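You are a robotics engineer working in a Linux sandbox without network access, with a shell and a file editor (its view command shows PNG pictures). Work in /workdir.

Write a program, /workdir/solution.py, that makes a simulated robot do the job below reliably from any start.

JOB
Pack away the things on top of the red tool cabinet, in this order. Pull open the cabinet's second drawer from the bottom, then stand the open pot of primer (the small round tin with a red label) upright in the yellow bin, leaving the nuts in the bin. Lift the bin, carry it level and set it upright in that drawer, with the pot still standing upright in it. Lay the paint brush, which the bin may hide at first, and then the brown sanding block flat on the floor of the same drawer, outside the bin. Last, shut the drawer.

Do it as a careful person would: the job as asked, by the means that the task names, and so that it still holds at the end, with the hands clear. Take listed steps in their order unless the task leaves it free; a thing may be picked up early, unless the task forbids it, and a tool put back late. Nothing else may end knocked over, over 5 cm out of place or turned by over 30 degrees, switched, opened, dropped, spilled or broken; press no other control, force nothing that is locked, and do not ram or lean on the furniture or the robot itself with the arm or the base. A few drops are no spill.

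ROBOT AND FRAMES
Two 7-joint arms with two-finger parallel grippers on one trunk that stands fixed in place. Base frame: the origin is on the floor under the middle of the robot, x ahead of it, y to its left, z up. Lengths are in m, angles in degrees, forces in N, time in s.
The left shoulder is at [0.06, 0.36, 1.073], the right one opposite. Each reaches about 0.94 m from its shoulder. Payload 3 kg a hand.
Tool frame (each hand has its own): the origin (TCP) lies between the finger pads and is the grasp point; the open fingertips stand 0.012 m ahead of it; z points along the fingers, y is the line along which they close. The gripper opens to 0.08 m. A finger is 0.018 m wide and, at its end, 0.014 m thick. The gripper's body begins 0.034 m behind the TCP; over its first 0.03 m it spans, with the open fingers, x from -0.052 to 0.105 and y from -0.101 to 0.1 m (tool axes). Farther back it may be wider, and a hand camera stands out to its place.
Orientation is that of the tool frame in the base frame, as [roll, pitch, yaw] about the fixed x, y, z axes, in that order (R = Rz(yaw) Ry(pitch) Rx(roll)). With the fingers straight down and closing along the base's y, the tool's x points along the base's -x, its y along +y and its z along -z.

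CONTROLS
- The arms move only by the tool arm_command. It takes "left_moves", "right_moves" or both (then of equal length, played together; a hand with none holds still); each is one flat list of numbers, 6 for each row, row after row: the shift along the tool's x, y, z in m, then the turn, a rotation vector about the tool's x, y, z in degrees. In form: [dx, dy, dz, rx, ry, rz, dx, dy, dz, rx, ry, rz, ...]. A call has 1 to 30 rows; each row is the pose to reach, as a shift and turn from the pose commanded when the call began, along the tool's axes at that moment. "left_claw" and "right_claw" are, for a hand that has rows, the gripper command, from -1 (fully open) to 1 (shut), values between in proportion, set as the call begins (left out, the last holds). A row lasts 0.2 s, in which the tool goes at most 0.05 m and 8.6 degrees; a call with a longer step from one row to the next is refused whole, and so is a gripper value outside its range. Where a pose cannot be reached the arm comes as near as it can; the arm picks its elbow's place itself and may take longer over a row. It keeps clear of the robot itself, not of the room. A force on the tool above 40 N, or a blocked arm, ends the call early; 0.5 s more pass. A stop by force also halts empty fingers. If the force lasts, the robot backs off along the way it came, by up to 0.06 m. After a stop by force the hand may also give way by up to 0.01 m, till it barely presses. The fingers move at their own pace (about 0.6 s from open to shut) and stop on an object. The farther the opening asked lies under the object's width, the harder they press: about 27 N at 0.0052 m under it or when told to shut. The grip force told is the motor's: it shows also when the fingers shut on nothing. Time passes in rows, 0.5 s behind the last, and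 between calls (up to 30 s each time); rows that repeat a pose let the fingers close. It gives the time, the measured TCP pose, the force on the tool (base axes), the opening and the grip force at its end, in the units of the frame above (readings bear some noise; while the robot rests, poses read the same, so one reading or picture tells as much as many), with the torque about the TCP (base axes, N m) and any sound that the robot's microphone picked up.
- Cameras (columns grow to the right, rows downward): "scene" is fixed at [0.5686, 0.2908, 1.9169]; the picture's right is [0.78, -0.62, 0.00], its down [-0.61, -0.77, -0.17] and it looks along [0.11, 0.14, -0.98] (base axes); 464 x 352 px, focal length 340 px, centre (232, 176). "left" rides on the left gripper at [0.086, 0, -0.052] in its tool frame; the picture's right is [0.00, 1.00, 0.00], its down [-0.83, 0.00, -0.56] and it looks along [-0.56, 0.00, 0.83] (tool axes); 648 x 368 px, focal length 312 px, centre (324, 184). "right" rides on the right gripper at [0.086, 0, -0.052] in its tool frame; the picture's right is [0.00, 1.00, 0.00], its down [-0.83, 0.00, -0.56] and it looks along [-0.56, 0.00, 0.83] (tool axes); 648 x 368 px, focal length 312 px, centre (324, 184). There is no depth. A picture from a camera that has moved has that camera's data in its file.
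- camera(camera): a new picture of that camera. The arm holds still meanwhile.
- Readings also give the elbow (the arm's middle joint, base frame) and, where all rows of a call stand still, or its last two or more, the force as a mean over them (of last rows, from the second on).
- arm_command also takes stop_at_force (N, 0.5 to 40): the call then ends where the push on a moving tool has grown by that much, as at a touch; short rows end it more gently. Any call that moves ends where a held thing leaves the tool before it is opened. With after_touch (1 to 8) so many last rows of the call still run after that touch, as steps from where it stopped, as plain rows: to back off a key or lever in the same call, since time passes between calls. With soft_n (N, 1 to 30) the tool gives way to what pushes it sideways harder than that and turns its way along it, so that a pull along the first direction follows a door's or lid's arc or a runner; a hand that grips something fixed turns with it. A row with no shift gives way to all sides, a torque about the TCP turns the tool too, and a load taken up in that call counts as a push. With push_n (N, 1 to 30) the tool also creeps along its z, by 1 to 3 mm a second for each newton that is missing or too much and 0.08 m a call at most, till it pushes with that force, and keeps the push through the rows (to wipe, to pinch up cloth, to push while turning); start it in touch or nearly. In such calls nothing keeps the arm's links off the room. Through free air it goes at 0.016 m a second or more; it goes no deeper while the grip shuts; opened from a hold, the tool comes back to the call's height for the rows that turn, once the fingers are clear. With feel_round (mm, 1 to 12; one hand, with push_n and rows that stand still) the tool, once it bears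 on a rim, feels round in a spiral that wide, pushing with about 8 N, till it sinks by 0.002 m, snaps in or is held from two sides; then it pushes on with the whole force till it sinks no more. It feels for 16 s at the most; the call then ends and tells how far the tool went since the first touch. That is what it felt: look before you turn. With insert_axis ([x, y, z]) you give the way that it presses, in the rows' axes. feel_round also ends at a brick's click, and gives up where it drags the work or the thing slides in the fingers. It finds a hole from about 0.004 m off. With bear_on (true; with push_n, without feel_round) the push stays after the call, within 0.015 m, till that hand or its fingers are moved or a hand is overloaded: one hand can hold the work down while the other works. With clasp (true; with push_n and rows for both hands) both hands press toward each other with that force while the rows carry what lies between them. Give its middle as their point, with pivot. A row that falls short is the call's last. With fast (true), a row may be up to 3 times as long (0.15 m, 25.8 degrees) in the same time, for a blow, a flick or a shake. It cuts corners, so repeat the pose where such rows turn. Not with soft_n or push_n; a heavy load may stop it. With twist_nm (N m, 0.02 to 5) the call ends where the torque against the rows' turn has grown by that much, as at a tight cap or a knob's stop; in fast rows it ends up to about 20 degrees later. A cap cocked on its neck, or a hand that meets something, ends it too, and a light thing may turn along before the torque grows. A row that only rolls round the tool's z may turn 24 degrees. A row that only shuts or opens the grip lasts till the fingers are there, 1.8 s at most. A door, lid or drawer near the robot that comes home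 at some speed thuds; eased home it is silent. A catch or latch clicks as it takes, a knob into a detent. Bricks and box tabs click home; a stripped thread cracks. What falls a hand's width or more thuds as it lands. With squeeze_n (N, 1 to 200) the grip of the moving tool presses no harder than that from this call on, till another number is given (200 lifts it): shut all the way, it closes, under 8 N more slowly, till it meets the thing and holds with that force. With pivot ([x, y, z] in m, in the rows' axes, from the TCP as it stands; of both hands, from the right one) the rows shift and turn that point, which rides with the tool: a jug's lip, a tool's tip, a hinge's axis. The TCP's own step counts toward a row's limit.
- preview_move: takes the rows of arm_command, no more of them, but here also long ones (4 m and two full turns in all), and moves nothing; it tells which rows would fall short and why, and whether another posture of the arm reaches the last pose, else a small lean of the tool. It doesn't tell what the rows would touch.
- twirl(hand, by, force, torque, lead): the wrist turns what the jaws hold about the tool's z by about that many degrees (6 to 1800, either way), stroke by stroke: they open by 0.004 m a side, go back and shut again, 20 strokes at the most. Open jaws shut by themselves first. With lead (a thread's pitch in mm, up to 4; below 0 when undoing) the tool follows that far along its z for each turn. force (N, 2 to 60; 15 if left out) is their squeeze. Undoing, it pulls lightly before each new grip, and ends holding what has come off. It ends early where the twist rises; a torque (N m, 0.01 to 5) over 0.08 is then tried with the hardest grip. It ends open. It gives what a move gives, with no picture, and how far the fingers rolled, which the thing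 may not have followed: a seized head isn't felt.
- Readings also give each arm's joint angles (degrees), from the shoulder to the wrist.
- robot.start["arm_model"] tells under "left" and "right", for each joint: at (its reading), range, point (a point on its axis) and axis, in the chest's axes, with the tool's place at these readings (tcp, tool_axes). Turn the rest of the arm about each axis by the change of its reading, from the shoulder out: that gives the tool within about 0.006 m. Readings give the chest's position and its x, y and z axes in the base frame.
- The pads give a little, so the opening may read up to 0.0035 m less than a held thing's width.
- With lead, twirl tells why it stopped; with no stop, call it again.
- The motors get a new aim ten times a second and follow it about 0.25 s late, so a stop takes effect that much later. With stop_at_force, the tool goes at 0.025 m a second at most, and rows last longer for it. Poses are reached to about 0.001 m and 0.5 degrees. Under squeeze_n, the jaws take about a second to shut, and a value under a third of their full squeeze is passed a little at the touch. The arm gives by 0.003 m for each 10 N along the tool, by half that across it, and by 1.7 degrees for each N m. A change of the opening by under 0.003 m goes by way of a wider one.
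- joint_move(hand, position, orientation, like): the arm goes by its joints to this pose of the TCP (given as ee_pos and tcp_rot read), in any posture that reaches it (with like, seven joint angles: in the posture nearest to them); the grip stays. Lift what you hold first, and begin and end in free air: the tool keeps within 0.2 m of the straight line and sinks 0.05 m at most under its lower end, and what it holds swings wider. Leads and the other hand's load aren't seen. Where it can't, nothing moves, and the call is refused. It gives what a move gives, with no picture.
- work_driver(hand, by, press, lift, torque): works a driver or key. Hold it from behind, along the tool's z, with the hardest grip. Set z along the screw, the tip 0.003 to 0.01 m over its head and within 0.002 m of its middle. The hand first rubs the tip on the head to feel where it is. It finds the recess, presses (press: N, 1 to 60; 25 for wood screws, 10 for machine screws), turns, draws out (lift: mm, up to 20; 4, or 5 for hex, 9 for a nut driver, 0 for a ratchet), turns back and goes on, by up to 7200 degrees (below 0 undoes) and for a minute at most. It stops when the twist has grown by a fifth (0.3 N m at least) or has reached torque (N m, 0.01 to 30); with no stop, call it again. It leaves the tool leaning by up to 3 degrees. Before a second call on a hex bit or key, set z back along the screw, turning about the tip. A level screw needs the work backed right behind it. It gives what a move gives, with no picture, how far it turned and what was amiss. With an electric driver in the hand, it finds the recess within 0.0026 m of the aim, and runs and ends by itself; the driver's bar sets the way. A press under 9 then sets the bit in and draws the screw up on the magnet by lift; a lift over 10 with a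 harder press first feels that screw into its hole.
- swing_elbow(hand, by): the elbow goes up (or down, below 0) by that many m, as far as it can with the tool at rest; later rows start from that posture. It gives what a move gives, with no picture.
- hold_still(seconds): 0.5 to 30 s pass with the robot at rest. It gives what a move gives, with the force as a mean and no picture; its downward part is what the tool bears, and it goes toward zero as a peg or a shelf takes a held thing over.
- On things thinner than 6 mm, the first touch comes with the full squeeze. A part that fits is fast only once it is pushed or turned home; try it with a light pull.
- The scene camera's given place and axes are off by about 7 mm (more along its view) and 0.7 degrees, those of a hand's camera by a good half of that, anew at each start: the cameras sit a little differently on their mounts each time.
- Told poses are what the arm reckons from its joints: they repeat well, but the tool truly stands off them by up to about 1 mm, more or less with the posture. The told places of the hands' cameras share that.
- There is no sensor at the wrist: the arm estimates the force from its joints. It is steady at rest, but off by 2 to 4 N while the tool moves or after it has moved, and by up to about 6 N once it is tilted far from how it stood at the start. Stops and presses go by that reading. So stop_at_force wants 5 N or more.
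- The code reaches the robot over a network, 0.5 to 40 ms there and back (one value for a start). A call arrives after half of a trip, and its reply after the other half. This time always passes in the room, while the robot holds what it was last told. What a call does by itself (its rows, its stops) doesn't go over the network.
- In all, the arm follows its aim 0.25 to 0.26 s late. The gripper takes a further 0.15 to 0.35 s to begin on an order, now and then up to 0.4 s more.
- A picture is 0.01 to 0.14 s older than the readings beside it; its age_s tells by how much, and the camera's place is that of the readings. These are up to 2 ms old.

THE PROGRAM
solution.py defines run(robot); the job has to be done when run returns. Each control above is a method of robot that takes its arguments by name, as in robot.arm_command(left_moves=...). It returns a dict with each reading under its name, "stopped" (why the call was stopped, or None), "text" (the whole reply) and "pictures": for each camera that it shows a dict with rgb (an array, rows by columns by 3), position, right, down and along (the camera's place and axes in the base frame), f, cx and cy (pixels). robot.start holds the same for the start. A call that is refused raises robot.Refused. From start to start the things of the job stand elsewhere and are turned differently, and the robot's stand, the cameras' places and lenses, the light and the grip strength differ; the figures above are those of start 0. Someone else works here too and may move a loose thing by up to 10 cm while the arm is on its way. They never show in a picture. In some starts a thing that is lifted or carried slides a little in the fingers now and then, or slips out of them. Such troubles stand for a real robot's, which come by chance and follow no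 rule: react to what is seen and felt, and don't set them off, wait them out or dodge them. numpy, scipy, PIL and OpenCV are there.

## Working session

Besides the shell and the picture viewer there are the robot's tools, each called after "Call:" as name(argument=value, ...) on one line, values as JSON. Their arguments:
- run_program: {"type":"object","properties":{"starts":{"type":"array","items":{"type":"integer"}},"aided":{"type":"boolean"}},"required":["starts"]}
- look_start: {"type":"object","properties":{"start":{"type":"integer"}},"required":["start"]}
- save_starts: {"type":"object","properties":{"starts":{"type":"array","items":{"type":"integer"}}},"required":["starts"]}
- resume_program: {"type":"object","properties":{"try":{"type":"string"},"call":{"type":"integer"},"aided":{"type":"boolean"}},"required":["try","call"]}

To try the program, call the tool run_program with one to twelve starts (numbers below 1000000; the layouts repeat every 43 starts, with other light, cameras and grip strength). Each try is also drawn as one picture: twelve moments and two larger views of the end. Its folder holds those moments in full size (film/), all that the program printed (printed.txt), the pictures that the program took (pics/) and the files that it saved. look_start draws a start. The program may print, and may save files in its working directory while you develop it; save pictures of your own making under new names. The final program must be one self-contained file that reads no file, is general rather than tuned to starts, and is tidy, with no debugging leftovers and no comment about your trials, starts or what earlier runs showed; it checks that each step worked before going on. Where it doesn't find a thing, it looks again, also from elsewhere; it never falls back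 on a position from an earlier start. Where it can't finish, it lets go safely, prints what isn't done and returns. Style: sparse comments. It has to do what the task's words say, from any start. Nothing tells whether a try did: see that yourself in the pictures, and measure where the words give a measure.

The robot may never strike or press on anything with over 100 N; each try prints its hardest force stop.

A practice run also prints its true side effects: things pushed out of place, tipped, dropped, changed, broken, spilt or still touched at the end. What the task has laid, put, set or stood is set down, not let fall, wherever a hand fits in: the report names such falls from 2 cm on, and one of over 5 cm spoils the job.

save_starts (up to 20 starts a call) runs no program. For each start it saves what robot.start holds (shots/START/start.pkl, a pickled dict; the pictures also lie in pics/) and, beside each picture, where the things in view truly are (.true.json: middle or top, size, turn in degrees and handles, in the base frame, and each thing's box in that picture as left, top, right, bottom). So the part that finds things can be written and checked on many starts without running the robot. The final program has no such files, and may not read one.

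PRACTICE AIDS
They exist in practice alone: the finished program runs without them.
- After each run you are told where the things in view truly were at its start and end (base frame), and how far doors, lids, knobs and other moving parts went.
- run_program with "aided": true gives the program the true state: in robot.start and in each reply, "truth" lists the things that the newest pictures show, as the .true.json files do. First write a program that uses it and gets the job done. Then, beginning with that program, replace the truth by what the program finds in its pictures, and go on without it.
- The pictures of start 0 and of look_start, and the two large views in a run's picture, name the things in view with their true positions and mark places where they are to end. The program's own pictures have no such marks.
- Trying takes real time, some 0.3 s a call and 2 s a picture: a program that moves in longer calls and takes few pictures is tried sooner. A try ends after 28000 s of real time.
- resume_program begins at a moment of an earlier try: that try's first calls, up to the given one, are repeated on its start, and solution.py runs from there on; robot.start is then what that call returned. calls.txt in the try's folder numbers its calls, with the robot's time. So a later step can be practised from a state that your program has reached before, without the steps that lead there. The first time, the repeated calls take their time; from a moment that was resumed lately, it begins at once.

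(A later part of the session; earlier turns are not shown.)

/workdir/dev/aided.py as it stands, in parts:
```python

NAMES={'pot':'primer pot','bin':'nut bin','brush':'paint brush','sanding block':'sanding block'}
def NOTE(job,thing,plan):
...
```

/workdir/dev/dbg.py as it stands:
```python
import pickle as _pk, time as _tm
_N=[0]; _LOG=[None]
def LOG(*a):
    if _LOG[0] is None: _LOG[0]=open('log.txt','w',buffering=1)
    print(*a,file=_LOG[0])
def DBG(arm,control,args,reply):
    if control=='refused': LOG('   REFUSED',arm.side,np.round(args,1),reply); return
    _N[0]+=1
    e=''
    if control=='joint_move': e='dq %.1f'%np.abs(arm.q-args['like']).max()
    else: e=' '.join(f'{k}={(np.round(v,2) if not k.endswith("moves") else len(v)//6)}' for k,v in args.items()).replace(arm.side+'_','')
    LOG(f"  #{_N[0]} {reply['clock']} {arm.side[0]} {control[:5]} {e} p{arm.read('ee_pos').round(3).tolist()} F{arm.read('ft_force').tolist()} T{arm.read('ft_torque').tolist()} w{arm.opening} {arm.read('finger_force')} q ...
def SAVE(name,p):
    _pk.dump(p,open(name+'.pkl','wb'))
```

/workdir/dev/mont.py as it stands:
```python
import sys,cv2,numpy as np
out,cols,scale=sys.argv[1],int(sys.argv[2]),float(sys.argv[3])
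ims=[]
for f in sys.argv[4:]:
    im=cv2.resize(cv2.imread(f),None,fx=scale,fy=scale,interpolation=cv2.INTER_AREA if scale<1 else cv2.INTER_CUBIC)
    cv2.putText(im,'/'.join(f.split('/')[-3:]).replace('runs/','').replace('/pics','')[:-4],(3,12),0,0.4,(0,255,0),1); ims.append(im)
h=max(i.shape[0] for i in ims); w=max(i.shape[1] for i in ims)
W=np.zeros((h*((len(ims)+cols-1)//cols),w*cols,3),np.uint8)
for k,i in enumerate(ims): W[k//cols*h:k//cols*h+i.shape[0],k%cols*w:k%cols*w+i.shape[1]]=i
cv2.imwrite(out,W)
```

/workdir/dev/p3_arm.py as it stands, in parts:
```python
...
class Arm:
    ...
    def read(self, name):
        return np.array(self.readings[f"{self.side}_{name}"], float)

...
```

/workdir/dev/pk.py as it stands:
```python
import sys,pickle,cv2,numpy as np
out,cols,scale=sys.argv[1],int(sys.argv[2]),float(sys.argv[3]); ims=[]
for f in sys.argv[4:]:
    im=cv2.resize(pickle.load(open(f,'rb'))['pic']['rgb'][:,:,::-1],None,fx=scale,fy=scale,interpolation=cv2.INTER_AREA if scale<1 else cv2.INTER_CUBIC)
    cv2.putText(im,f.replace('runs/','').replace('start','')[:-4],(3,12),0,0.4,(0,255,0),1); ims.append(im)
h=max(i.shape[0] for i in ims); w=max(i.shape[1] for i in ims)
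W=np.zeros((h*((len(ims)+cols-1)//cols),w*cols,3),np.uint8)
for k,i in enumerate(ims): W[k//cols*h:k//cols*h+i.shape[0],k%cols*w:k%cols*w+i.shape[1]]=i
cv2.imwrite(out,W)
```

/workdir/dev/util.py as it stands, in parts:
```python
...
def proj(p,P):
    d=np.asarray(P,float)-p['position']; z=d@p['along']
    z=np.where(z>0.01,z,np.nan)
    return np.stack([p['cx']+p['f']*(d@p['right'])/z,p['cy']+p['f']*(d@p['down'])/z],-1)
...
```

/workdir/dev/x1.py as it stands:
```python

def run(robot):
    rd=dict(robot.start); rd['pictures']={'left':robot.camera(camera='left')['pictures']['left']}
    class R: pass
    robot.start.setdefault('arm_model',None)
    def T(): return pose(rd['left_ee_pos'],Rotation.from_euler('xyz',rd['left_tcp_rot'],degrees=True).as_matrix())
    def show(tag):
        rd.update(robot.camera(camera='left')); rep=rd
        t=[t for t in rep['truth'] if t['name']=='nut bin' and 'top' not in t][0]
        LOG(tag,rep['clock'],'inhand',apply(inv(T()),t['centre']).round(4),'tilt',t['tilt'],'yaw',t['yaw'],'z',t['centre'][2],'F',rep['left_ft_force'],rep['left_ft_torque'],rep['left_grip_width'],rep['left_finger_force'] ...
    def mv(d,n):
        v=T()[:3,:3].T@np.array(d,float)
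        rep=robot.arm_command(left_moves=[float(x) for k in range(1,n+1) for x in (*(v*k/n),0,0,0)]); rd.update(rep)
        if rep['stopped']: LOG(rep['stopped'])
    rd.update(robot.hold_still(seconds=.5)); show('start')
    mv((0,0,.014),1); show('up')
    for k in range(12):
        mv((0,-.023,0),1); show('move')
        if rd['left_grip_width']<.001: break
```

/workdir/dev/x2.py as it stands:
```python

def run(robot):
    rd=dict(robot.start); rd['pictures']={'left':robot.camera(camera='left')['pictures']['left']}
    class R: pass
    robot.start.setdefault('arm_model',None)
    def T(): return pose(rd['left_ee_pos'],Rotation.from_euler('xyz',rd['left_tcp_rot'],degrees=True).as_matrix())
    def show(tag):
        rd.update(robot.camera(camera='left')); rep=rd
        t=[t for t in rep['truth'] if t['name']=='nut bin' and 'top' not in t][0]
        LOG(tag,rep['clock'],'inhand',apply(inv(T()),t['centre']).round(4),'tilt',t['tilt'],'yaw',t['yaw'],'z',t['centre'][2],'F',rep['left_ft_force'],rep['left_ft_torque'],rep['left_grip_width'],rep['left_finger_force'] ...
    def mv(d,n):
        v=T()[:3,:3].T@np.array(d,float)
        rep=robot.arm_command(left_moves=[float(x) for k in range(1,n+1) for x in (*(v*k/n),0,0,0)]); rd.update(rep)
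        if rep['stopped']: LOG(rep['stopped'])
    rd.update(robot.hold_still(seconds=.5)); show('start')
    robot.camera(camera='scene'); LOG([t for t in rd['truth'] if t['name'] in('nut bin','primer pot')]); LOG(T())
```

Call:
resume_program(try="018_start14", call=188, aided=true)

```text
start 14: the program ran to its end; ended at 273 s after 4 calls; force stops 0; side effects: nut bin is still touched; picture: runs/022_start14/film.png
truly, at the start (base frame, m): fifth tool cabinet drawer middle [0.682, 0.258, 0.433], slid to 0.0 (shut 0.0, open 0.375); primer pot middle [0.962, 0.162, 0.997], turned 105.0 degrees; nut bin top [0.679, 0.255, 0.964], turned -135.0 degrees; nut bin middle [0.679, 0.255, 1.022], turned -135.0 degrees; paint brush middle [0.835, 0.474, 0.968], turned -43.0 degrees; sanding block middle [0.642, 0.591, 0.975], turned -100.0 degrees; nut middle [0.643, 0.291, 0.968], turned 46.0 degrees; nut middle [0.678, 0.322, 0.968], turned 96.0 degrees; nut middle [0.605, 0.268, 0.968], turned 75.0 degrees; nut middle [0.693, 0.296, 0.968], turned 59.0 degrees; nut middle [0.671, 0.258, 0.968], turned 87.0 degrees; nut middle [0.64, 0.231, 0.968], turned 93.0 degrees; nut middle [0.699, 0.175, 0.968], turned 86.0 degrees; nut middle [0.721, 0.257, 0.968], turned 71.0 degrees; nut middle [0.678, 0.207, 0.968], turned 99.0 degrees; nut middle [0.709, 0.233, 0.968], turned 87.0 degrees
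truly, at the end (base frame, m): fifth tool cabinet drawer middle [0.421, -0.003, 0.433], slid to 0.3699 (shut 0.0, open 0.375); primer pot middle [0.576, 0.134, 1.042], turned -75.0 degrees; nut bin top [0.562, 0.129, 0.998], turned -166.0 degrees; nut bin middle [0.563, 0.129, 1.056], turned -166.0 degrees; fifth tool cabinet drawer inside top [0.489, 0.064, 0.366], turned -45.0 degrees; paint brush middle [0.835, 0.474, 0.968], turned -43.0 degrees; sanding block middle [0.642, 0.591, 0.975], turned -100.0 degrees; nut middle [0.509, 0.125, 1.002], turned 46.0 degrees; nut middle [0.545, 0.091, 1.002], turned 69.0 degrees; nut middle [0.518, 0.182, 1.002], turned 44.0 degrees; nut middle [0.545, 0.053, 1.002], turned 65.0 degrees; nut middle [0.559, 0.181, 1.001], turned 18.0 degrees; nut middle [0.609, 0.192, 1.001], turned 58.0 degrees; top tool cabinet drawer middle [0.687, 0.262, 0.872], slid to 0.0 (shut 0.0, open 0.375); second tool cabinet drawer middle [0.687, 0.262, 0.779], slid to 0.0 (shut 0.0, open 0.375)
truly, parts that move: fifth tool cabinet drawer slides from 0 (shut) to 375 (open) mm: 0 at the start, 0 to 369.9 on the way, 369.9 at the end; top tool cabinet drawer slides from 0 (shut) to 375 (open) mm: 0 at the start, 0 to 0 on the way, 0 at the end; second tool cabinet drawer slides from 0 (shut) to 375 (open) mm: 0 at the start, 0 to 0 on the way, 0 at the end; third tool cabinet drawer slides from 0 (shut) to 375 (open) mm: 0 at the start, 0 to 0 on the way, 0 at the end
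```

```bash
cd /workdir; cat runs/022_start14/log.txt | cut -c1-900; ls runs/022_start14/pics; python dev/mont.py dev/v.png 2 1 $(ls runs/022_start14/pics/*.png | tail -2)
```

```text
start 273.4 inhand [-0.0007  0.0685  0.0491] tilt 0 yaw -166.0 z 1.056 F [-0.8, 0.0, -8.2] [0.02, 0.68, -0.01] 0.0039 36.4
[{'name': 'primer pot', 'centre': [0.576, 0.134, 1.042], 'size': [0.104, 0.101, 0.074], 'yaw': -75.0, 'tilt': 0, 'foot_top_z': [1.005, 1.08]}, {'name': 'nut bin', 'top': [0.562, 0.129, 0.998], 'size': [0.136, 0.221], 'yaw': -166.0}, {'name': 'nut bin', 'centre': [0.563, 0.129, 1.056], 'size': [0.15, 0.235, 0.125], 'yaw': -166.0, 'tilt': 0, 'foot_top_z': [0.993, 1.119], 'handles': [[0.536, 0.241, 1.058]]}]
[[-0.23514175  0.96829816  0.08430314  0.4924    ]
 [ 0.97195952  0.23409948  0.02218392  0.1126    ]
 [ 0.00174533  0.08715561 -0.99619318  1.0989    ]
 [ 0.          0.          0.          1.        ]]
225_left.json
225_left.png
227_left.json
227_left.png
228_scene.json
228_scene.png
```

View /workdir/dev/v.png

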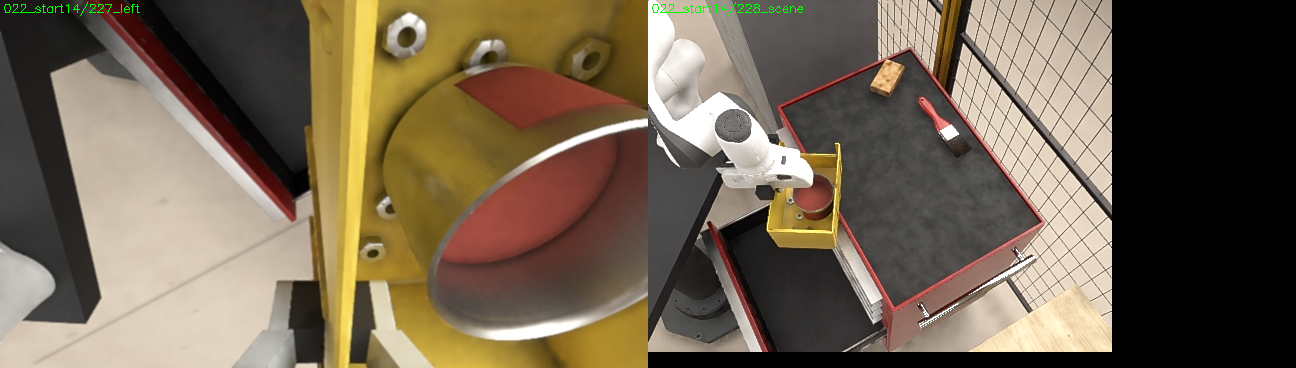

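```bash
cd /workdir/dev; python - <<'E'
s=open('x1.py').read()
i=s.index("    mv((0,0,.014),1)")
s=s[:i]+"""    mv((0,0,.03),2); show('up')
    for k in range(40):
        mv(np.array((.12,-.12,0))*(-1)**k,9); show('move')
        if rd['left_grip_width']<.001: break
"""
open('x2.py','w').write(s)
E
cat p0_head.py dbg.py x2.py > ../solution.py
```

```text
(no output)
```

Call:
resume_program(try="018_start14", call=187, aided=true)

```text
start 14: the program ran to its end; ended at 370 s after 85 calls; force stops 0; side effects: nut bin is still touched; picture: runs/023_start14/film.png
truly, at the start (base frame, m): fifth tool cabinet drawer middle [0.682, 0.258, 0.433], slid to 0.0 (shut 0.0, open 0.375); primer pot middle [0.962, 0.162, 0.997], turned 105.0 degrees; nut bin top [0.679, 0.255, 0.964], turned -135.0 degrees; nut bin middle [0.679, 0.255, 1.022], turned -135.0 degrees; paint brush middle [0.835, 0.474, 0.968], turned -43.0 degrees; sanding block middle [0.642, 0.591, 0.975], turned -100.0 degrees; nut middle [0.643, 0.291, 0.968], turned 46.0 degrees; nut middle [0.678, 0.322, 0.968], turned 96.0 degrees; nut middle [0.605, 0.268, 0.968], turned 75.0 degrees; nut middle [0.693, 0.296, 0.968], turned 59.0 degrees; nut middle [0.671, 0.258, 0.968], turned 87.0 degrees; nut middle [0.64, 0.231, 0.968], turned 93.0 degrees; nut middle [0.699, 0.175, 0.968], turned 86.0 degrees; nut middle [0.721, 0.257, 0.968], turned 71.0 degrees; nut middle [0.678, 0.207, 0.968], turned 99.0 degrees; nut middle [0.709, 0.233, 0.968], turned 87.0 degrees
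truly, at the end (base frame, m): fifth tool cabinet drawer middle [0.421, -0.003, 0.433], slid to 0.3699 (shut 0.0, open 0.375); primer pot middle [0.555, 0.403, 1.055], turned -44.0 degrees; nut bin middle [0.545, 0.392, 1.069], turned -135.0 degrees; fifth tool cabinet drawer inside top [0.489, 0.064, 0.366], turned -45.0 degrees; paint brush middle [0.835, 0.474, 0.968], turned -43.0 degrees; sanding block middle [0.642, 0.591, 0.975], turned -100.0 degrees; nut middle [0.549, 0.349, 1.016], turned 101.0 degrees; nut middle [0.478, 0.412, 1.016], turned 76.0 degrees; nut middle [0.57, 0.317, 1.016], turned 97.0 degrees; nut middle [0.514, 0.433, 1.014], turned 50.0 degrees; nut middle [0.551, 0.468, 1.012], turned 90.0 degrees; top tool cabinet drawer middle [0.687, 0.262, 0.872], slid to 0.0 (shut 0.0, open 0.375); second tool cabinet drawer middle [0.687, 0.262, 0.779], slid to 0.0 (shut 0.0, open 0.375)
truly, parts that move: fifth tool cabinet drawer slides from 0 (shut) to 375 (open) mm: 0 at the start, 0 to 369.9 on the way, 369.9 at the end; top tool cabinet drawer slides from 0 (shut) to 375 (open) mm: 0 at the start, 0 to 0 on the way, 0 at the end; second tool cabinet drawer slides from 0 (shut) to 375 (open) mm: 0 at the start, 0 to 0 on the way, 0 at the end; third tool cabinet drawer slides from 0 (shut) to 375 (open) mm: 0 at the start, 0 to 0 on the way, 0 at the end
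```

```bash
cd /workdir; cat runs/023_start14/log.txt | sed 's/yaw.* z / z /; s/\] \[[^]]*\]/]/' | cut -c1-130
```

```text
start 268.8 inhand [-0.0007  0.0693  0.0475] tilt 1  z 1.042 F [-0.2, -0.1, -8.0] 0.0035 36.0
up 270.5 inhand [-0.0006  0.0689  0.0482] tilt 1  z 1.071 F [0.0, 0.4, -9.3] 0.0036 36.2
move 273.6 inhand [-0.0004  0.0689  0.0484] tilt 1  z 1.07 F [0.0, -0.1, -8.6] 0.0036 36.3
move 276.7 inhand [-0.0004  0.0682  0.0486] tilt 1  z 1.07 F [-0.5, 1.2, -7.7] 0.0036 36.1
move 279.8 inhand [-0.      0.0689  0.048 ] tilt 1  z 1.07 F [-1.4, 1.3, -8.4] 0.0037 36.5
move 282.1 inhand [-0.0002  0.0688  0.0487] tilt 2  z 1.07 F [-0.8, 0.2, -8.4] 0.0037 36.7
move 284.5 inhand [-0.0007  0.0686  0.0483] tilt 2  z 1.07 F [-1.5, 0.7, -8.4] 0.0037 36.1
move 286.9 inhand [-0.0006  0.0682  0.0484] tilt 2  z 1.07 F [-0.3, 0.6, -8.2] 0.0039 36.0
move 289.2 inhand [-0.0002  0.0688  0.0485] tilt 2  z 1.07 F [-1.1, 1.6, -7.2] 0.0039 36.2
move 291.6 inhand [-0.0004  0.068   0.0495] tilt 2  z 1.069 F [-0.2, 0.5, -8.0] 0.0039 36.1
move 293.9 inhand [-0.0002  0.0687  0.0486] tilt 2  z 1.069 F [-1.2, 1.3, -8.9] 0.0039 35.9
move 296.3 inhand [0.0006 0.0682 0.0494] tilt 2  z 1.069 F [0.7, 0.9, -7.8] 0.0039 36.4
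move 298.6 inhand [0.0002 0.0686 0.0491] tilt 2  z 1.069 F [0.5, -0.4, -7.5] 0.0039 35.9
move 301.0 inhand [-0.      0.0678  0.0496] tilt 2  z 1.069 F [0.1, -0.4, -8.2] 0.0039 35.9
move 303.4 inhand [0.0003 0.068  0.0492] tilt 2  z 1.069 F [-0.8, -0.4, -7.6] 0.0039 36.3
move 305.7 inhand [-0.0003  0.068   0.0492] tilt 2  z 1.069 F [0.6, -0.7, -8.8] 0.0039 35.9
move 308.1 inhand [0.0001 0.0677 0.0488] tilt 2  z 1.069 F [-1.2, -0.1, -6.2] 0.0039 36.0
move 310.4 inhand [-0.0002  0.0682  0.0495] tilt 2  z 1.069 F [1.3, 0.0, -7.9] 0.0039 36.0
move 312.8 inhand [-0.0002  0.0684  0.0496] tilt 2  z 1.069 F [-0.3, 0.4, -8.0] 0.0039 35.8
move 315.1 inhand [0.0001 0.0685 0.0494] tilt 2  z 1.069 F [-1.3, -0.2, -8.2] 0.0039 36.1
move 317.4 inhand [-0.0002  0.0687  0.048 ] tilt 1  z 1.07 F [-0.3, 1.3, -8.0] 0.0036 35.7
move 319.8 inhand [0.0006 0.0689 0.0488] tilt 1  z 1.07 F [0.8, 0.7, -8.8] 0.0037 36.1
move 322.1 inhand [0.0003 0.0682 0.0484] tilt 1  z 1.07 F [-0.7, 0.3, -8.2] 0.0036 35.9
move 324.5 inhand [0.0007 0.0685 0.0488] tilt 1  z 1.07 F [-0.5, -0.5, -8.1] 0.0036 36.7
move 326.9 inhand [0.0002 0.0691 0.0488] tilt 1  z 1.07 F [0.2, 0.3, -7.8] 0.0037 35.7
move 329.2 inhand [0.0002 0.0689 0.0485] tilt 1  z 1.07 F [0.9, -1.4, -8.5] 0.0037 36.9
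move 331.6 inhand [-0.      0.0682  0.0493] tilt 1  z 1.069 F [-0.8, 0.9, -7.1] 0.0037 36.7
move 333.9 inhand [0.0004 0.068  0.0488] tilt 2  z 1.07 F [-0.1, 0.0, -9.0] 0.0037 36.0
move 336.3 inhand [0.0001 0.0685 0.0491] tilt 2  z 1.069 F [-1.8, 0.8, -6.8] 0.0039 35.7
move 338.6 inhand [-0.      0.0684  0.0486] tilt 2  z 1.07 F [-0.3, -0.8, -8.9] 0.0039 35.4
move 341.0 inhand [-0.0002  0.0685  0.0489] tilt 2  z 1.07 F [-0.9, 0.9, -7.3] 0.0039 35.7
move 344.1 inhand [0.0004 0.0678 0.0493] tilt 2  z 1.069 F [0.1, 0.2, -7.8] 0.0039 35.6
move 347.2 inhand [0.0003 0.0682 0.0496] tilt 2  z 1.069 F [-1.2, 0.6, -8.2] 0.0039 36.4
move 350.3 inhand [-0.0002  0.0681  0.0489] tilt 2  z 1.07 F [-0.6, -0.4, -7.5] 0.0039 36.1
move 352.6 inhand [0.0005 0.0684 0.0495] tilt 2  z 1.069 F [0.0, 0.9, -9.4] 0.0039 35.7
move 355.0 inhand [0.0006 0.0681 0.0497] tilt 2  z 1.069 F [0.1, -0.5, -9.0] 0.0039 35.9
move 358.1 inhand [0.0002 0.068  0.0497] tilt 2  z 1.069 F [-0.5, -0.2, -8.2] 0.0039 35.4
move 360.4 inhand [0.0002 0.068  0.0488] tilt 2  z 1.07 F [0.6, 0.3, -8.0] 0.0039 36.0
move 362.8 inhand [0.0005 0.068  0.0493] tilt 2  z 1.069 F [-1.9, -0.4, -8.6] 0.0039 36.1
move 365.1 inhand [0.0004 0.0679 0.0495] tilt 2  z 1.069 F [0.9, -0.8, -7.4] 0.0039 35.5
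move 367.5 inhand [-0.      0.068   0.0493] tilt 2  z 1.069 F [-0.7, 0.3, -8.2] 0.0039 35.9
move 369.8 inhand [0.0007 0.0676 0.05  ] tilt 2  z 1.069 F [0.3, 1.0, -8.6] 0.0039 35.4
```

```bash
cd /workdir/dev; python - <<'E'
s=open('x1.py').read().replace("'nut bin'","'paint brush'")
s=s.replace("def mv(d,n):","def mv(d,n,a=0):").replace("(*(v*k/n),0,0,0)","(*(v*k/n),0,0,a*k/n)")
i=s.index("    mv((0,0,.014),1)")
s=s[:i]+"""    mv((0,0,.02),2); show('up')
    for k in range(24):
        mv(np.array((-.08,-.04,0))*(-1)**k,6,25*(-1)**k*(k>7)); show('move')
        if rd['left_grip_width']<.001: break
"""
open('x2.py','w').write(s)
E
cat p0_head.py dbg.py x2.py > ../solution.py
```

```text
(no output)
```

Call:
resume_program(try="018_start14", call=231, aided=true)

```text
start 14: the program ran to its end; ended at 370 s after 7 calls; force stops 0; side effects: bin nut tipped; bin nut tipped; bin nut tipped; bin nut tipped; spilled 11 ml or g; bin nut was pushed out of place; picture: runs/024_start14/film.png
truly, at the start (base frame, m): fifth tool cabinet drawer middle [0.682, 0.258, 0.433], slid to 0.0 (shut 0.0, open 0.375); primer pot middle [0.962, 0.162, 0.997], turned 105.0 degrees; nut bin top [0.679, 0.255, 0.964], turned -135.0 degrees; nut bin middle [0.679, 0.255, 1.022], turned -135.0 degrees; paint brush middle [0.835, 0.474, 0.968], turned -43.0 degrees; sanding block middle [0.642, 0.591, 0.975], turned -100.0 degrees; nut middle [0.643, 0.291, 0.968], turned 46.0 degrees; nut middle [0.678, 0.322, 0.968], turned 96.0 degrees; nut middle [0.605, 0.268, 0.968], turned 75.0 degrees; nut middle [0.693, 0.296, 0.968], turned 59.0 degrees; nut middle [0.671, 0.258, 0.968], turned 87.0 degrees; nut middle [0.64, 0.231, 0.968], turned 93.0 degrees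; nut middle [0.699, 0.175, 0.968], turned 86.0 degrees; nut middle [0.721, 0.257, 0.968], turned 71.0 degrees; nut middle [0.678, 0.207, 0.968], turned 99.0 degrees; nut middle [0.709, 0.233, 0.968], turned 87.0 degrees
truly, at the end (base frame, m): fifth tool cabinet drawer middle [0.42, -0.004, 0.433], slid to 0.3703 (shut 0.0, open 0.375); primer pot middle [0.585, -0.029, 0.412], turned -127.0 degrees; nut bin top [0.556, -0.083, 0.37], turned 136.0 degrees; nut bin middle [0.556, -0.083, 0.429], turned 136.0 degrees; fifth tool cabinet drawer inside top [0.488, 0.064, 0.366], turned -45.0 degrees; paint brush middle [0.7, 0.394, 0.968], turned -75.0 degrees; top tool cabinet drawer middle [0.687, 0.262, 0.872], slid to 0.0 (shut 0.0, open 0.375); second tool cabinet drawer middle [0.687, 0.262, 0.779], slid to 0.0 (shut 0.0, open 0.375); third tool cabinet drawer middle [0.687, 0.262, 0.685], slid to 0.0 (shut 0.0, open 0.375); fourth tool cabinet drawer middle [0.687, 0.262, 0.592], slid to 0.0 (shut 0.0, open 0.375)
truly, parts that move: fifth tool cabinet drawer slides from 0 (shut) to 375 (open) mm: 0 at the start, 0 to 370.3 on the way, 370.3 at the end; top tool cabinet drawer slides from 0 (shut) to 375 (open) mm: 0 at the start, 0 to 0 on the way, 0 at the end; second tool cabinet drawer slides from 0 (shut) to 375 (open) mm: 0 at the start, 0 to 0 on the way, 0 at the end; third tool cabinet drawer slides from 0 (shut) to 375 (open) mm: 0 at the start, 0 to 0 on the way, 0 at the end; fourth tool cabinet drawer slides from 0 (shut) to 375 (open) mm: 0 at the start, 0 to 0 on the way, 0 at the end
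```

```bash
cd /workdir; cat runs/024_start14/log.txt | sed 's/yaw.* z / z /; s/\] \[[^]]*\]/]/' | cut -c1-130
```

```text
start 367.6 inhand [ 0.0321 -0.1148  0.0259] tilt 0  z 0.968 F [-0.3, -1.0, -0.1] 0.0 28.4
up 368.5 inhand [ 0.032  -0.1143  0.0455] tilt 0  z 0.968 F [-0.3, 0.0, 0.0] 0.0 28.5
move 370.3 inhand [ 0.0262 -0.0254  0.0454] tilt 0  z 0.968 F [0.1, 0.5, 0.6] 0.0 28.3
```

Call:
resume_program(try="018_start14", call=209, aided=true)

```text
start 14: the program ran to its end; ended at 361 s after 53 calls; force stops 0; side effects: bin nut tipped; bin nut tipped; bin nut tipped; bin nut tipped; spilled 11 ml or g; bin nut was pushed out of place; picture: runs/025_start14/film.png
truly, at the start (base frame, m): fifth tool cabinet drawer middle [0.682, 0.258, 0.433], slid to 0.0 (shut 0.0, open 0.375); primer pot middle [0.962, 0.162, 0.997], turned 105.0 degrees; nut bin top [0.679, 0.255, 0.964], turned -135.0 degrees; nut bin middle [0.679, 0.255, 1.022], turned -135.0 degrees; paint brush middle [0.835, 0.474, 0.968], turned -43.0 degrees; sanding block middle [0.642, 0.591, 0.975], turned -100.0 degrees; nut middle [0.643, 0.291, 0.968], turned 46.0 degrees; nut middle [0.678, 0.322, 0.968], turned 96.0 degrees; nut middle [0.605, 0.268, 0.968], turned 75.0 degrees; nut middle [0.693, 0.296, 0.968], turned 59.0 degrees; nut middle [0.671, 0.258, 0.968], turned 87.0 degrees; nut middle [0.64, 0.231, 0.968], turned 93.0 degrees; nut middle [0.699, 0.175, 0.968], turned 86.0 degrees; nut middle [0.721, 0.257, 0.968], turned 71.0 degrees; nut middle [0.678, 0.207, 0.968], turned 99.0 degrees; nut middle [0.709, 0.233, 0.968], turned 87.0 degrees
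truly, at the end (base frame, m): fifth tool cabinet drawer middle [0.42, -0.004, 0.433], slid to 0.3703 (shut 0.0, open 0.375); primer pot middle [0.585, -0.029, 0.412], turned -127.0 degrees; nut bin top [0.556, -0.083, 0.37], turned 136.0 degrees; nut bin middle [0.556, -0.083, 0.429], turned 136.0 degrees; fifth tool cabinet drawer inside top [0.488, 0.064, 0.366], turned -45.0 degrees; paint brush middle [0.836, 0.472, 1.006], turned -43.0 degrees; sanding block middle [0.642, 0.591, 0.975], turned -100.0 degrees; top tool cabinet drawer middle [0.687, 0.262, 0.872], slid to 0.0 (shut 0.0, open 0.375); second tool cabinet drawer middle [0.687, 0.262, 0.779], slid to 0.0 (shut 0.0, open 0.375); third tool cabinet drawer middle [0.687, 0.262, 0.685], slid to 0.0 (shut 0.0, open 0.375)
truly, parts that move: fifth tool cabinet drawer slides from 0 (shut) to 375 (open) mm: 0 at the start, 0 to 370.3 on the way, 370.3 at the end; top tool cabinet drawer slides from 0 (shut) to 375 (open) mm: 0 at the start, 0 to 0 on the way, 0 at the end; second tool cabinet drawer slides from 0 (shut) to 375 (open) mm: 0 at the start, 0 to 0 on the way, 0 at the end; third tool cabinet drawer slides from 0 (shut) to 375 (open) mm: 0 at the start, 0 to 0 on the way, 0 at the end
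```

```bash
cd /workdir; cat runs/025_start14/log.txt | sed 's/yaw.* z / z /; s/\] \[[^]]*\]/]/' | cut -c1-130
```

```text
start 313.6 inhand [ 0.0357 -0.0007  0.0015] tilt 3  z 0.987 F [-1.2, -0.4, -0.5] 0.0503 35.8
up 314.5 inhand [ 0.0364 -0.0007  0.002 ] tilt 3  z 1.006 F [-0.4, -0.4, -2.1] 0.0503 35.9
move 317.0 inhand [ 0.0361 -0.001   0.0014] tilt 3  z 1.007 F [-1.3, 0.2, -1.5] 0.0503 35.2
move 318.8 inhand [ 0.0362 -0.001   0.0015] tilt 3  z 1.007 F [-0.8, -0.4, -0.5] 0.0503 35.6
move 320.5 inhand [ 0.036  -0.0012  0.0015] tilt 3  z 1.007 F [0.2, -0.9, -1.3] 0.0503 35.5
move 322.3 inhand [ 0.0364 -0.0005  0.0015] tilt 3  z 1.006 F [-0.2, -0.8, -0.9] 0.0503 35.3
move 324.0 inhand [ 0.036  -0.0001  0.0019] tilt 3  z 1.006 F [-0.1, 0.7, -0.6] 0.0503 35.5
move 326.6 inhand [ 0.0362 -0.0005  0.0016] tilt 3  z 1.007 F [-0.5, 1.2, -0.9] 0.0503 35.4
move 328.4 inhand [ 0.0354 -0.0006  0.0015] tilt 3  z 1.006 F [0.1, 0.1, -1.2] 0.0503 35.0
move 330.3 inhand [ 0.0357 -0.001   0.0012] tilt 3  z 1.007 F [-1.9, -0.6, -2.0] 0.0503 35.4
move 332.1 inhand [ 0.036  -0.0009  0.0012] tilt 6  z 1.007 F [-1.1, 0.5, -1.3] 0.0503 35.4
move 334.0 inhand [ 0.0356 -0.0009  0.0018] tilt 3  z 1.006 F [-1.2, 0.1, -1.1] 0.0503 35.7
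move 335.8 inhand [ 0.0361 -0.0007  0.0015] tilt 6  z 1.007 F [-0.2, 0.4, -0.1] 0.0503 35.8
move 337.7 inhand [ 0.0357 -0.001   0.0023] tilt 3  z 1.006 F [-0.7, 0.2, -0.6] 0.0503 35.2
move 340.2 inhand [ 0.0353 -0.0008  0.0018] tilt 6  z 1.007 F [-0.7, -0.3, 0.1] 0.0503 35.7
move 342.3 inhand [ 0.0357 -0.0007  0.0017] tilt 3  z 1.006 F [-1.0, 0.2, 0.0] 0.0503 35.9
move 344.0 inhand [ 0.0359 -0.0009  0.0018] tilt 6  z 1.006 F [0.4, -0.2, -0.2] 0.0503 34.9
move 345.8 inhand [ 0.036  -0.001   0.0014] tilt 3  z 1.006 F [-1.4, 0.1, -0.7] 0.0503 35.3
move 347.5 inhand [ 0.0355 -0.      0.0016] tilt 6  z 1.006 F [0.3, 0.4, -1.1] 0.0503 35.7
move 349.3 inhand [ 0.0355 -0.0003  0.0015] tilt 3  z 1.006 F [-0.5, -0.2, -0.7] 0.0503 35.4
move 351.1 inhand [ 0.0353 -0.0011  0.0015] tilt 6  z 1.006 F [0.7, 0.5, -0.9] 0.0503 35.5
move 353.6 inhand [ 0.0363 -0.0006  0.0016] tilt 3  z 1.006 F [-1.2, 0.5, -0.6] 0.0503 35.5
move 355.4 inhand [ 0.0354 -0.0003  0.002 ] tilt 6  z 1.006 F [0.8, 0.8, -0.2] 0.0503 35.3
move 357.2 inhand [ 0.0357 -0.0008  0.0016] tilt 3  z 1.007 F [0.0, 0.7, -0.9] 0.0503 36.1
move 359.1 inhand [ 0.0355 -0.001   0.0035] tilt 7  z 1.005 F [-0.4, 0.5, -1.4] 0.0503 35.5
move 360.8 inhand [ 0.0366 -0.0002  0.0039] tilt 6  z 1.006 F [-1.5, 0.2, 1.1] 0.0503 35.2
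```

```bash
cd /workdir; f(){ sed 's/ T\[[^]]*\]//; s/; the commanded.*//; s/(the readings.*//' | cut -c1-170; }; sed -n '116,121p' runs/018_start8/printed.txt | f; sed -n '114,119p' runs/018_start23/printed.txt | f; cat runs/01[78]*/printed.txt | grep ' joint dq' | sed 's/.*dq \([0-9.]*\).*q\[\(.*\)\].*/\1 \2/' | tr -d ',' | awk '{if($5>152||$1>7) print}' | sort -k5 -n | tr '\n' ';'; python dev/pk.py dev/v.png 2 1 runs/018_start14/d*push*.pkl runs/018_start2/d25*drawergrip*.pkl runs/018_start2/d*push*.pkl runs/018_start0/d01*_drawer_*.pkl
```

```text
  NOTE gripped bin [0.663, -0.1, 1.022] 180.0 tilt 0 in hand [ 0.    -0.073  0.044] pot tilt 0
  #117 169.4 r arm_c moves=4 p[0.591, -0.101, 1.084] F[-1.2, 0.1, -8.5] w0.0038 29.9 q[138, -72, -74, 105, -71, 99, -23] 
  NOTE lifted bin [0.663, -0.101, 1.039] -180.0 tilt 2 in hand [ 0.    -0.069  0.049] pot tilt 2
  #119 174.2 r arm_c moves=20 p[0.368, -0.195, 1.098] F[-1.5, 0.5, -7.1] w0.0046 30.0 q[107, -77, -52, 145, -55, 101, 34] 
  #120 179.2 r arm_c moves=20 p[0.328, -0.225, 0.894] F[-1.6, -0.1, -7.0] w0.005 29.9 q[88, -53, -73, 167, -68, 62, 60] 
   REFUSED right [ 97.1 -77.7 -87.8 164.9 -86.3  82.8  69.1] it found no way there; nothing moved
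  NOTE gripped bin [0.725, -0.306, 1.022] -5.0 tilt 0 in hand [-0.    -0.073  0.044] pot tilt 0
  #115 164.2 r arm_c moves=4 p[0.652, -0.3, 1.083] F[-0.3, 0.3, -8.7] w0.0034 33.3 q[-63, 70, 104, 105, -69, 96, -39] 
  NOTE lifted bin [0.725, -0.306, 1.041] -5.0 tilt 1 in hand [-0.    -0.071  0.047] pot tilt 1
  #117 168.8 r arm_c moves=20 p[0.423, -0.357, 1.099] F[0.5, 0.1, -9.2] w0.0037 33.4 q[-101, 76, 127, 144, -56, 98, 7] 
  #118 174.0 r arm_c moves=20 p[0.375, -0.375, 0.894] F[-0.8, -2.3, -8.7] w0.004 32.7 q[-125, 41, 112, 167, -62, 49, 28] 
   REFUSED right [-110.8   74.2   92.   163.8  -87.1   78.3   41. ] it found no way there; nothing moved
10.9 -108 -61 91 75 29 55 -136;7.7 -2 6 -18 85 20 94 89;8.5 -12 6 25 88 -11 54 -165;7.8 -2 7 1 92 -10 78 -105;30.2 -60 -37 59 94 -9 74 -106;13.2 -61 -38 54 99 14 102 -55;11.5 -52 -47 39 104 2 84 -109;32.5 -43 -36 47 106 -3 77 -57;14.7 95 -56 -54 110 -39 96 -28;9.1 -65 20 17 122 -131 -5 96;7.1 -61 29 15 123 -132 -6 96;23.1 49 -58 -30 124 -20 95 -28;9.1 -56 37 14 125 -128 -7 93;7.7 -44 -1 17 140 12 60 6;0.3 8 -23 2 153 8 59 2;0.4 7 -65 6 153 -12 106 3;0.4 8 -23 2 153 8 60 2;0.6 -10 -40 32 153 29 62 -34;0.6 -33 -60 25 153 -21 74 48;0.8 -6 -66 -6 153 24 76 64;0.4 -21 -41 16 154 -26 54 36;0.4 17 -29 -3 154 -4 66 -11;1.5 -11 -23 6 154 -7 59 40;1.5 -19 -24 45 154 42 42 -49;1.7 14 0 1 154 12 40 2;2.1 11 0 4 154 12 39 3;6.6 -28 2 51 154 68 8 -64;0.2 -8 -22 7 155 -31 35 26;0.2 17 24 3 156 16 19 4;10.4 14 -2 -13 156 -36 15 15;3.2 -7 0 7 156 -9 39 28;1.0 18 16 -12 157 -40 -5 4;1.1 -33 4 18 157 41 48 24;15.7 -14 -2 -1 157 40 52 27;0.5 -8 24 14 158 -12 18 18;0.5 23 -33 5 158 3 55 102;2.8 27 35 -19 159 -44 -24 -9;1.5 33 12 -1 163 0 6 108;1.0 87 48 -88 168 81 49 91;Traceback (most recent call last):
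  File "/workdir/dev/pk.py", line 4, in <module>
    im=cv2.resize(pickle.load(open(f,'rb'))['pic']['rgb'][:,:,::-1],None,fx=scale,fy=scale,interpolation=cv2.INTER_AREA if scale<1 else cv2.INTER_CUBIC)
                              ~~~~^^^^^^^^
FileNotFoundError: [Errno 2] No such file or directory: 'runs/018_start0/d01*_drawer_*.pkl'
```

View /workdir/dev/v.png

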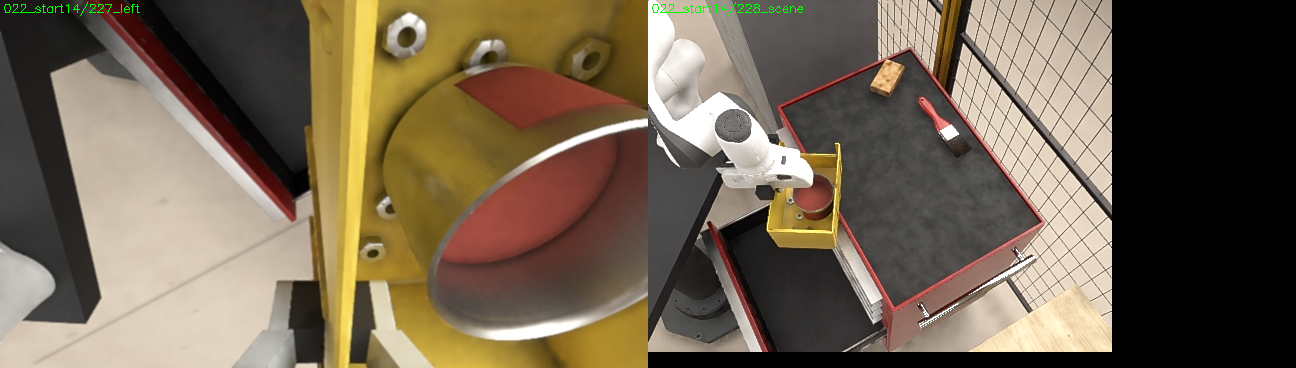

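```bash
cd /workdir; python dev/pk.py dev/v.png 2 1 runs/018_start14/d*push*.pkl runs/018_start2/d25*drawergrip*.pkl runs/018_start2/d*push*.pkl $(ls runs/018_start0/d*_drawer_*.pkl | head -1) runs/018_start0/d*overview*.pkl runs/018_start2/d*indrawer*.pkl
```

```text
(no output)
```

View /workdir/dev/v.png

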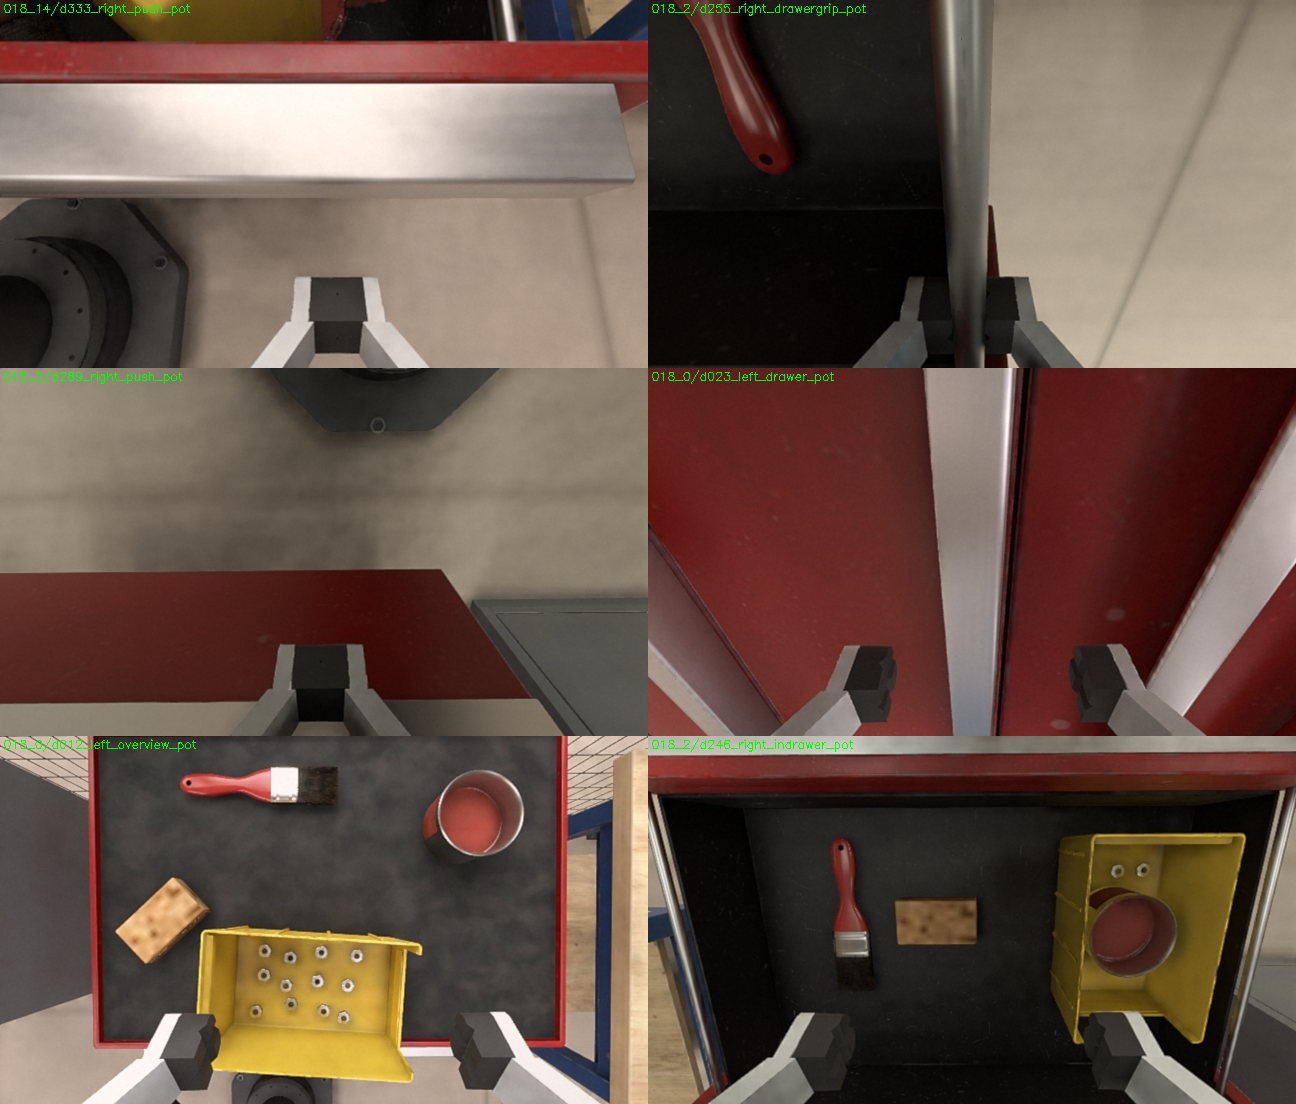

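```bash
cd /workdir/dev; cat > t7.py <<'E'
import glob,pickle,cv2,numpy as np,util
from scipy.optimize import least_squares
ims=[]
for f in sorted(glob.glob('../runs/018*/d*hover_pot.pkl'))[:6]:
    d=pickle.load(open(f,'rb')); p=d['pic']; c=np.array(d['truth']['primer pot']['centre']); im=p['rgb'][:,:,::-1].copy()
    a=np.radians(np.arange(0,360,6))
    for r,z,col in ((.052,.037,(0,255,0)),(.048,-.005,(255,255,0)),(.048,-.02,(255,0,0))):
        for u,v in util.proj(p,c+np.column_stack([r*np.cos(a),r*np.sin(a),z+0*a])):
            if np.isfinite(u): cv2.circle(im,(int(u),int(v)),1,col,-1)
    ims.append(im)
cv2.imwrite('v.png',np.vstack([np.hstack(ims[i:i+2]) for i in (0,2,4)]))
E
python t7.py
```

```text
(no output)
```

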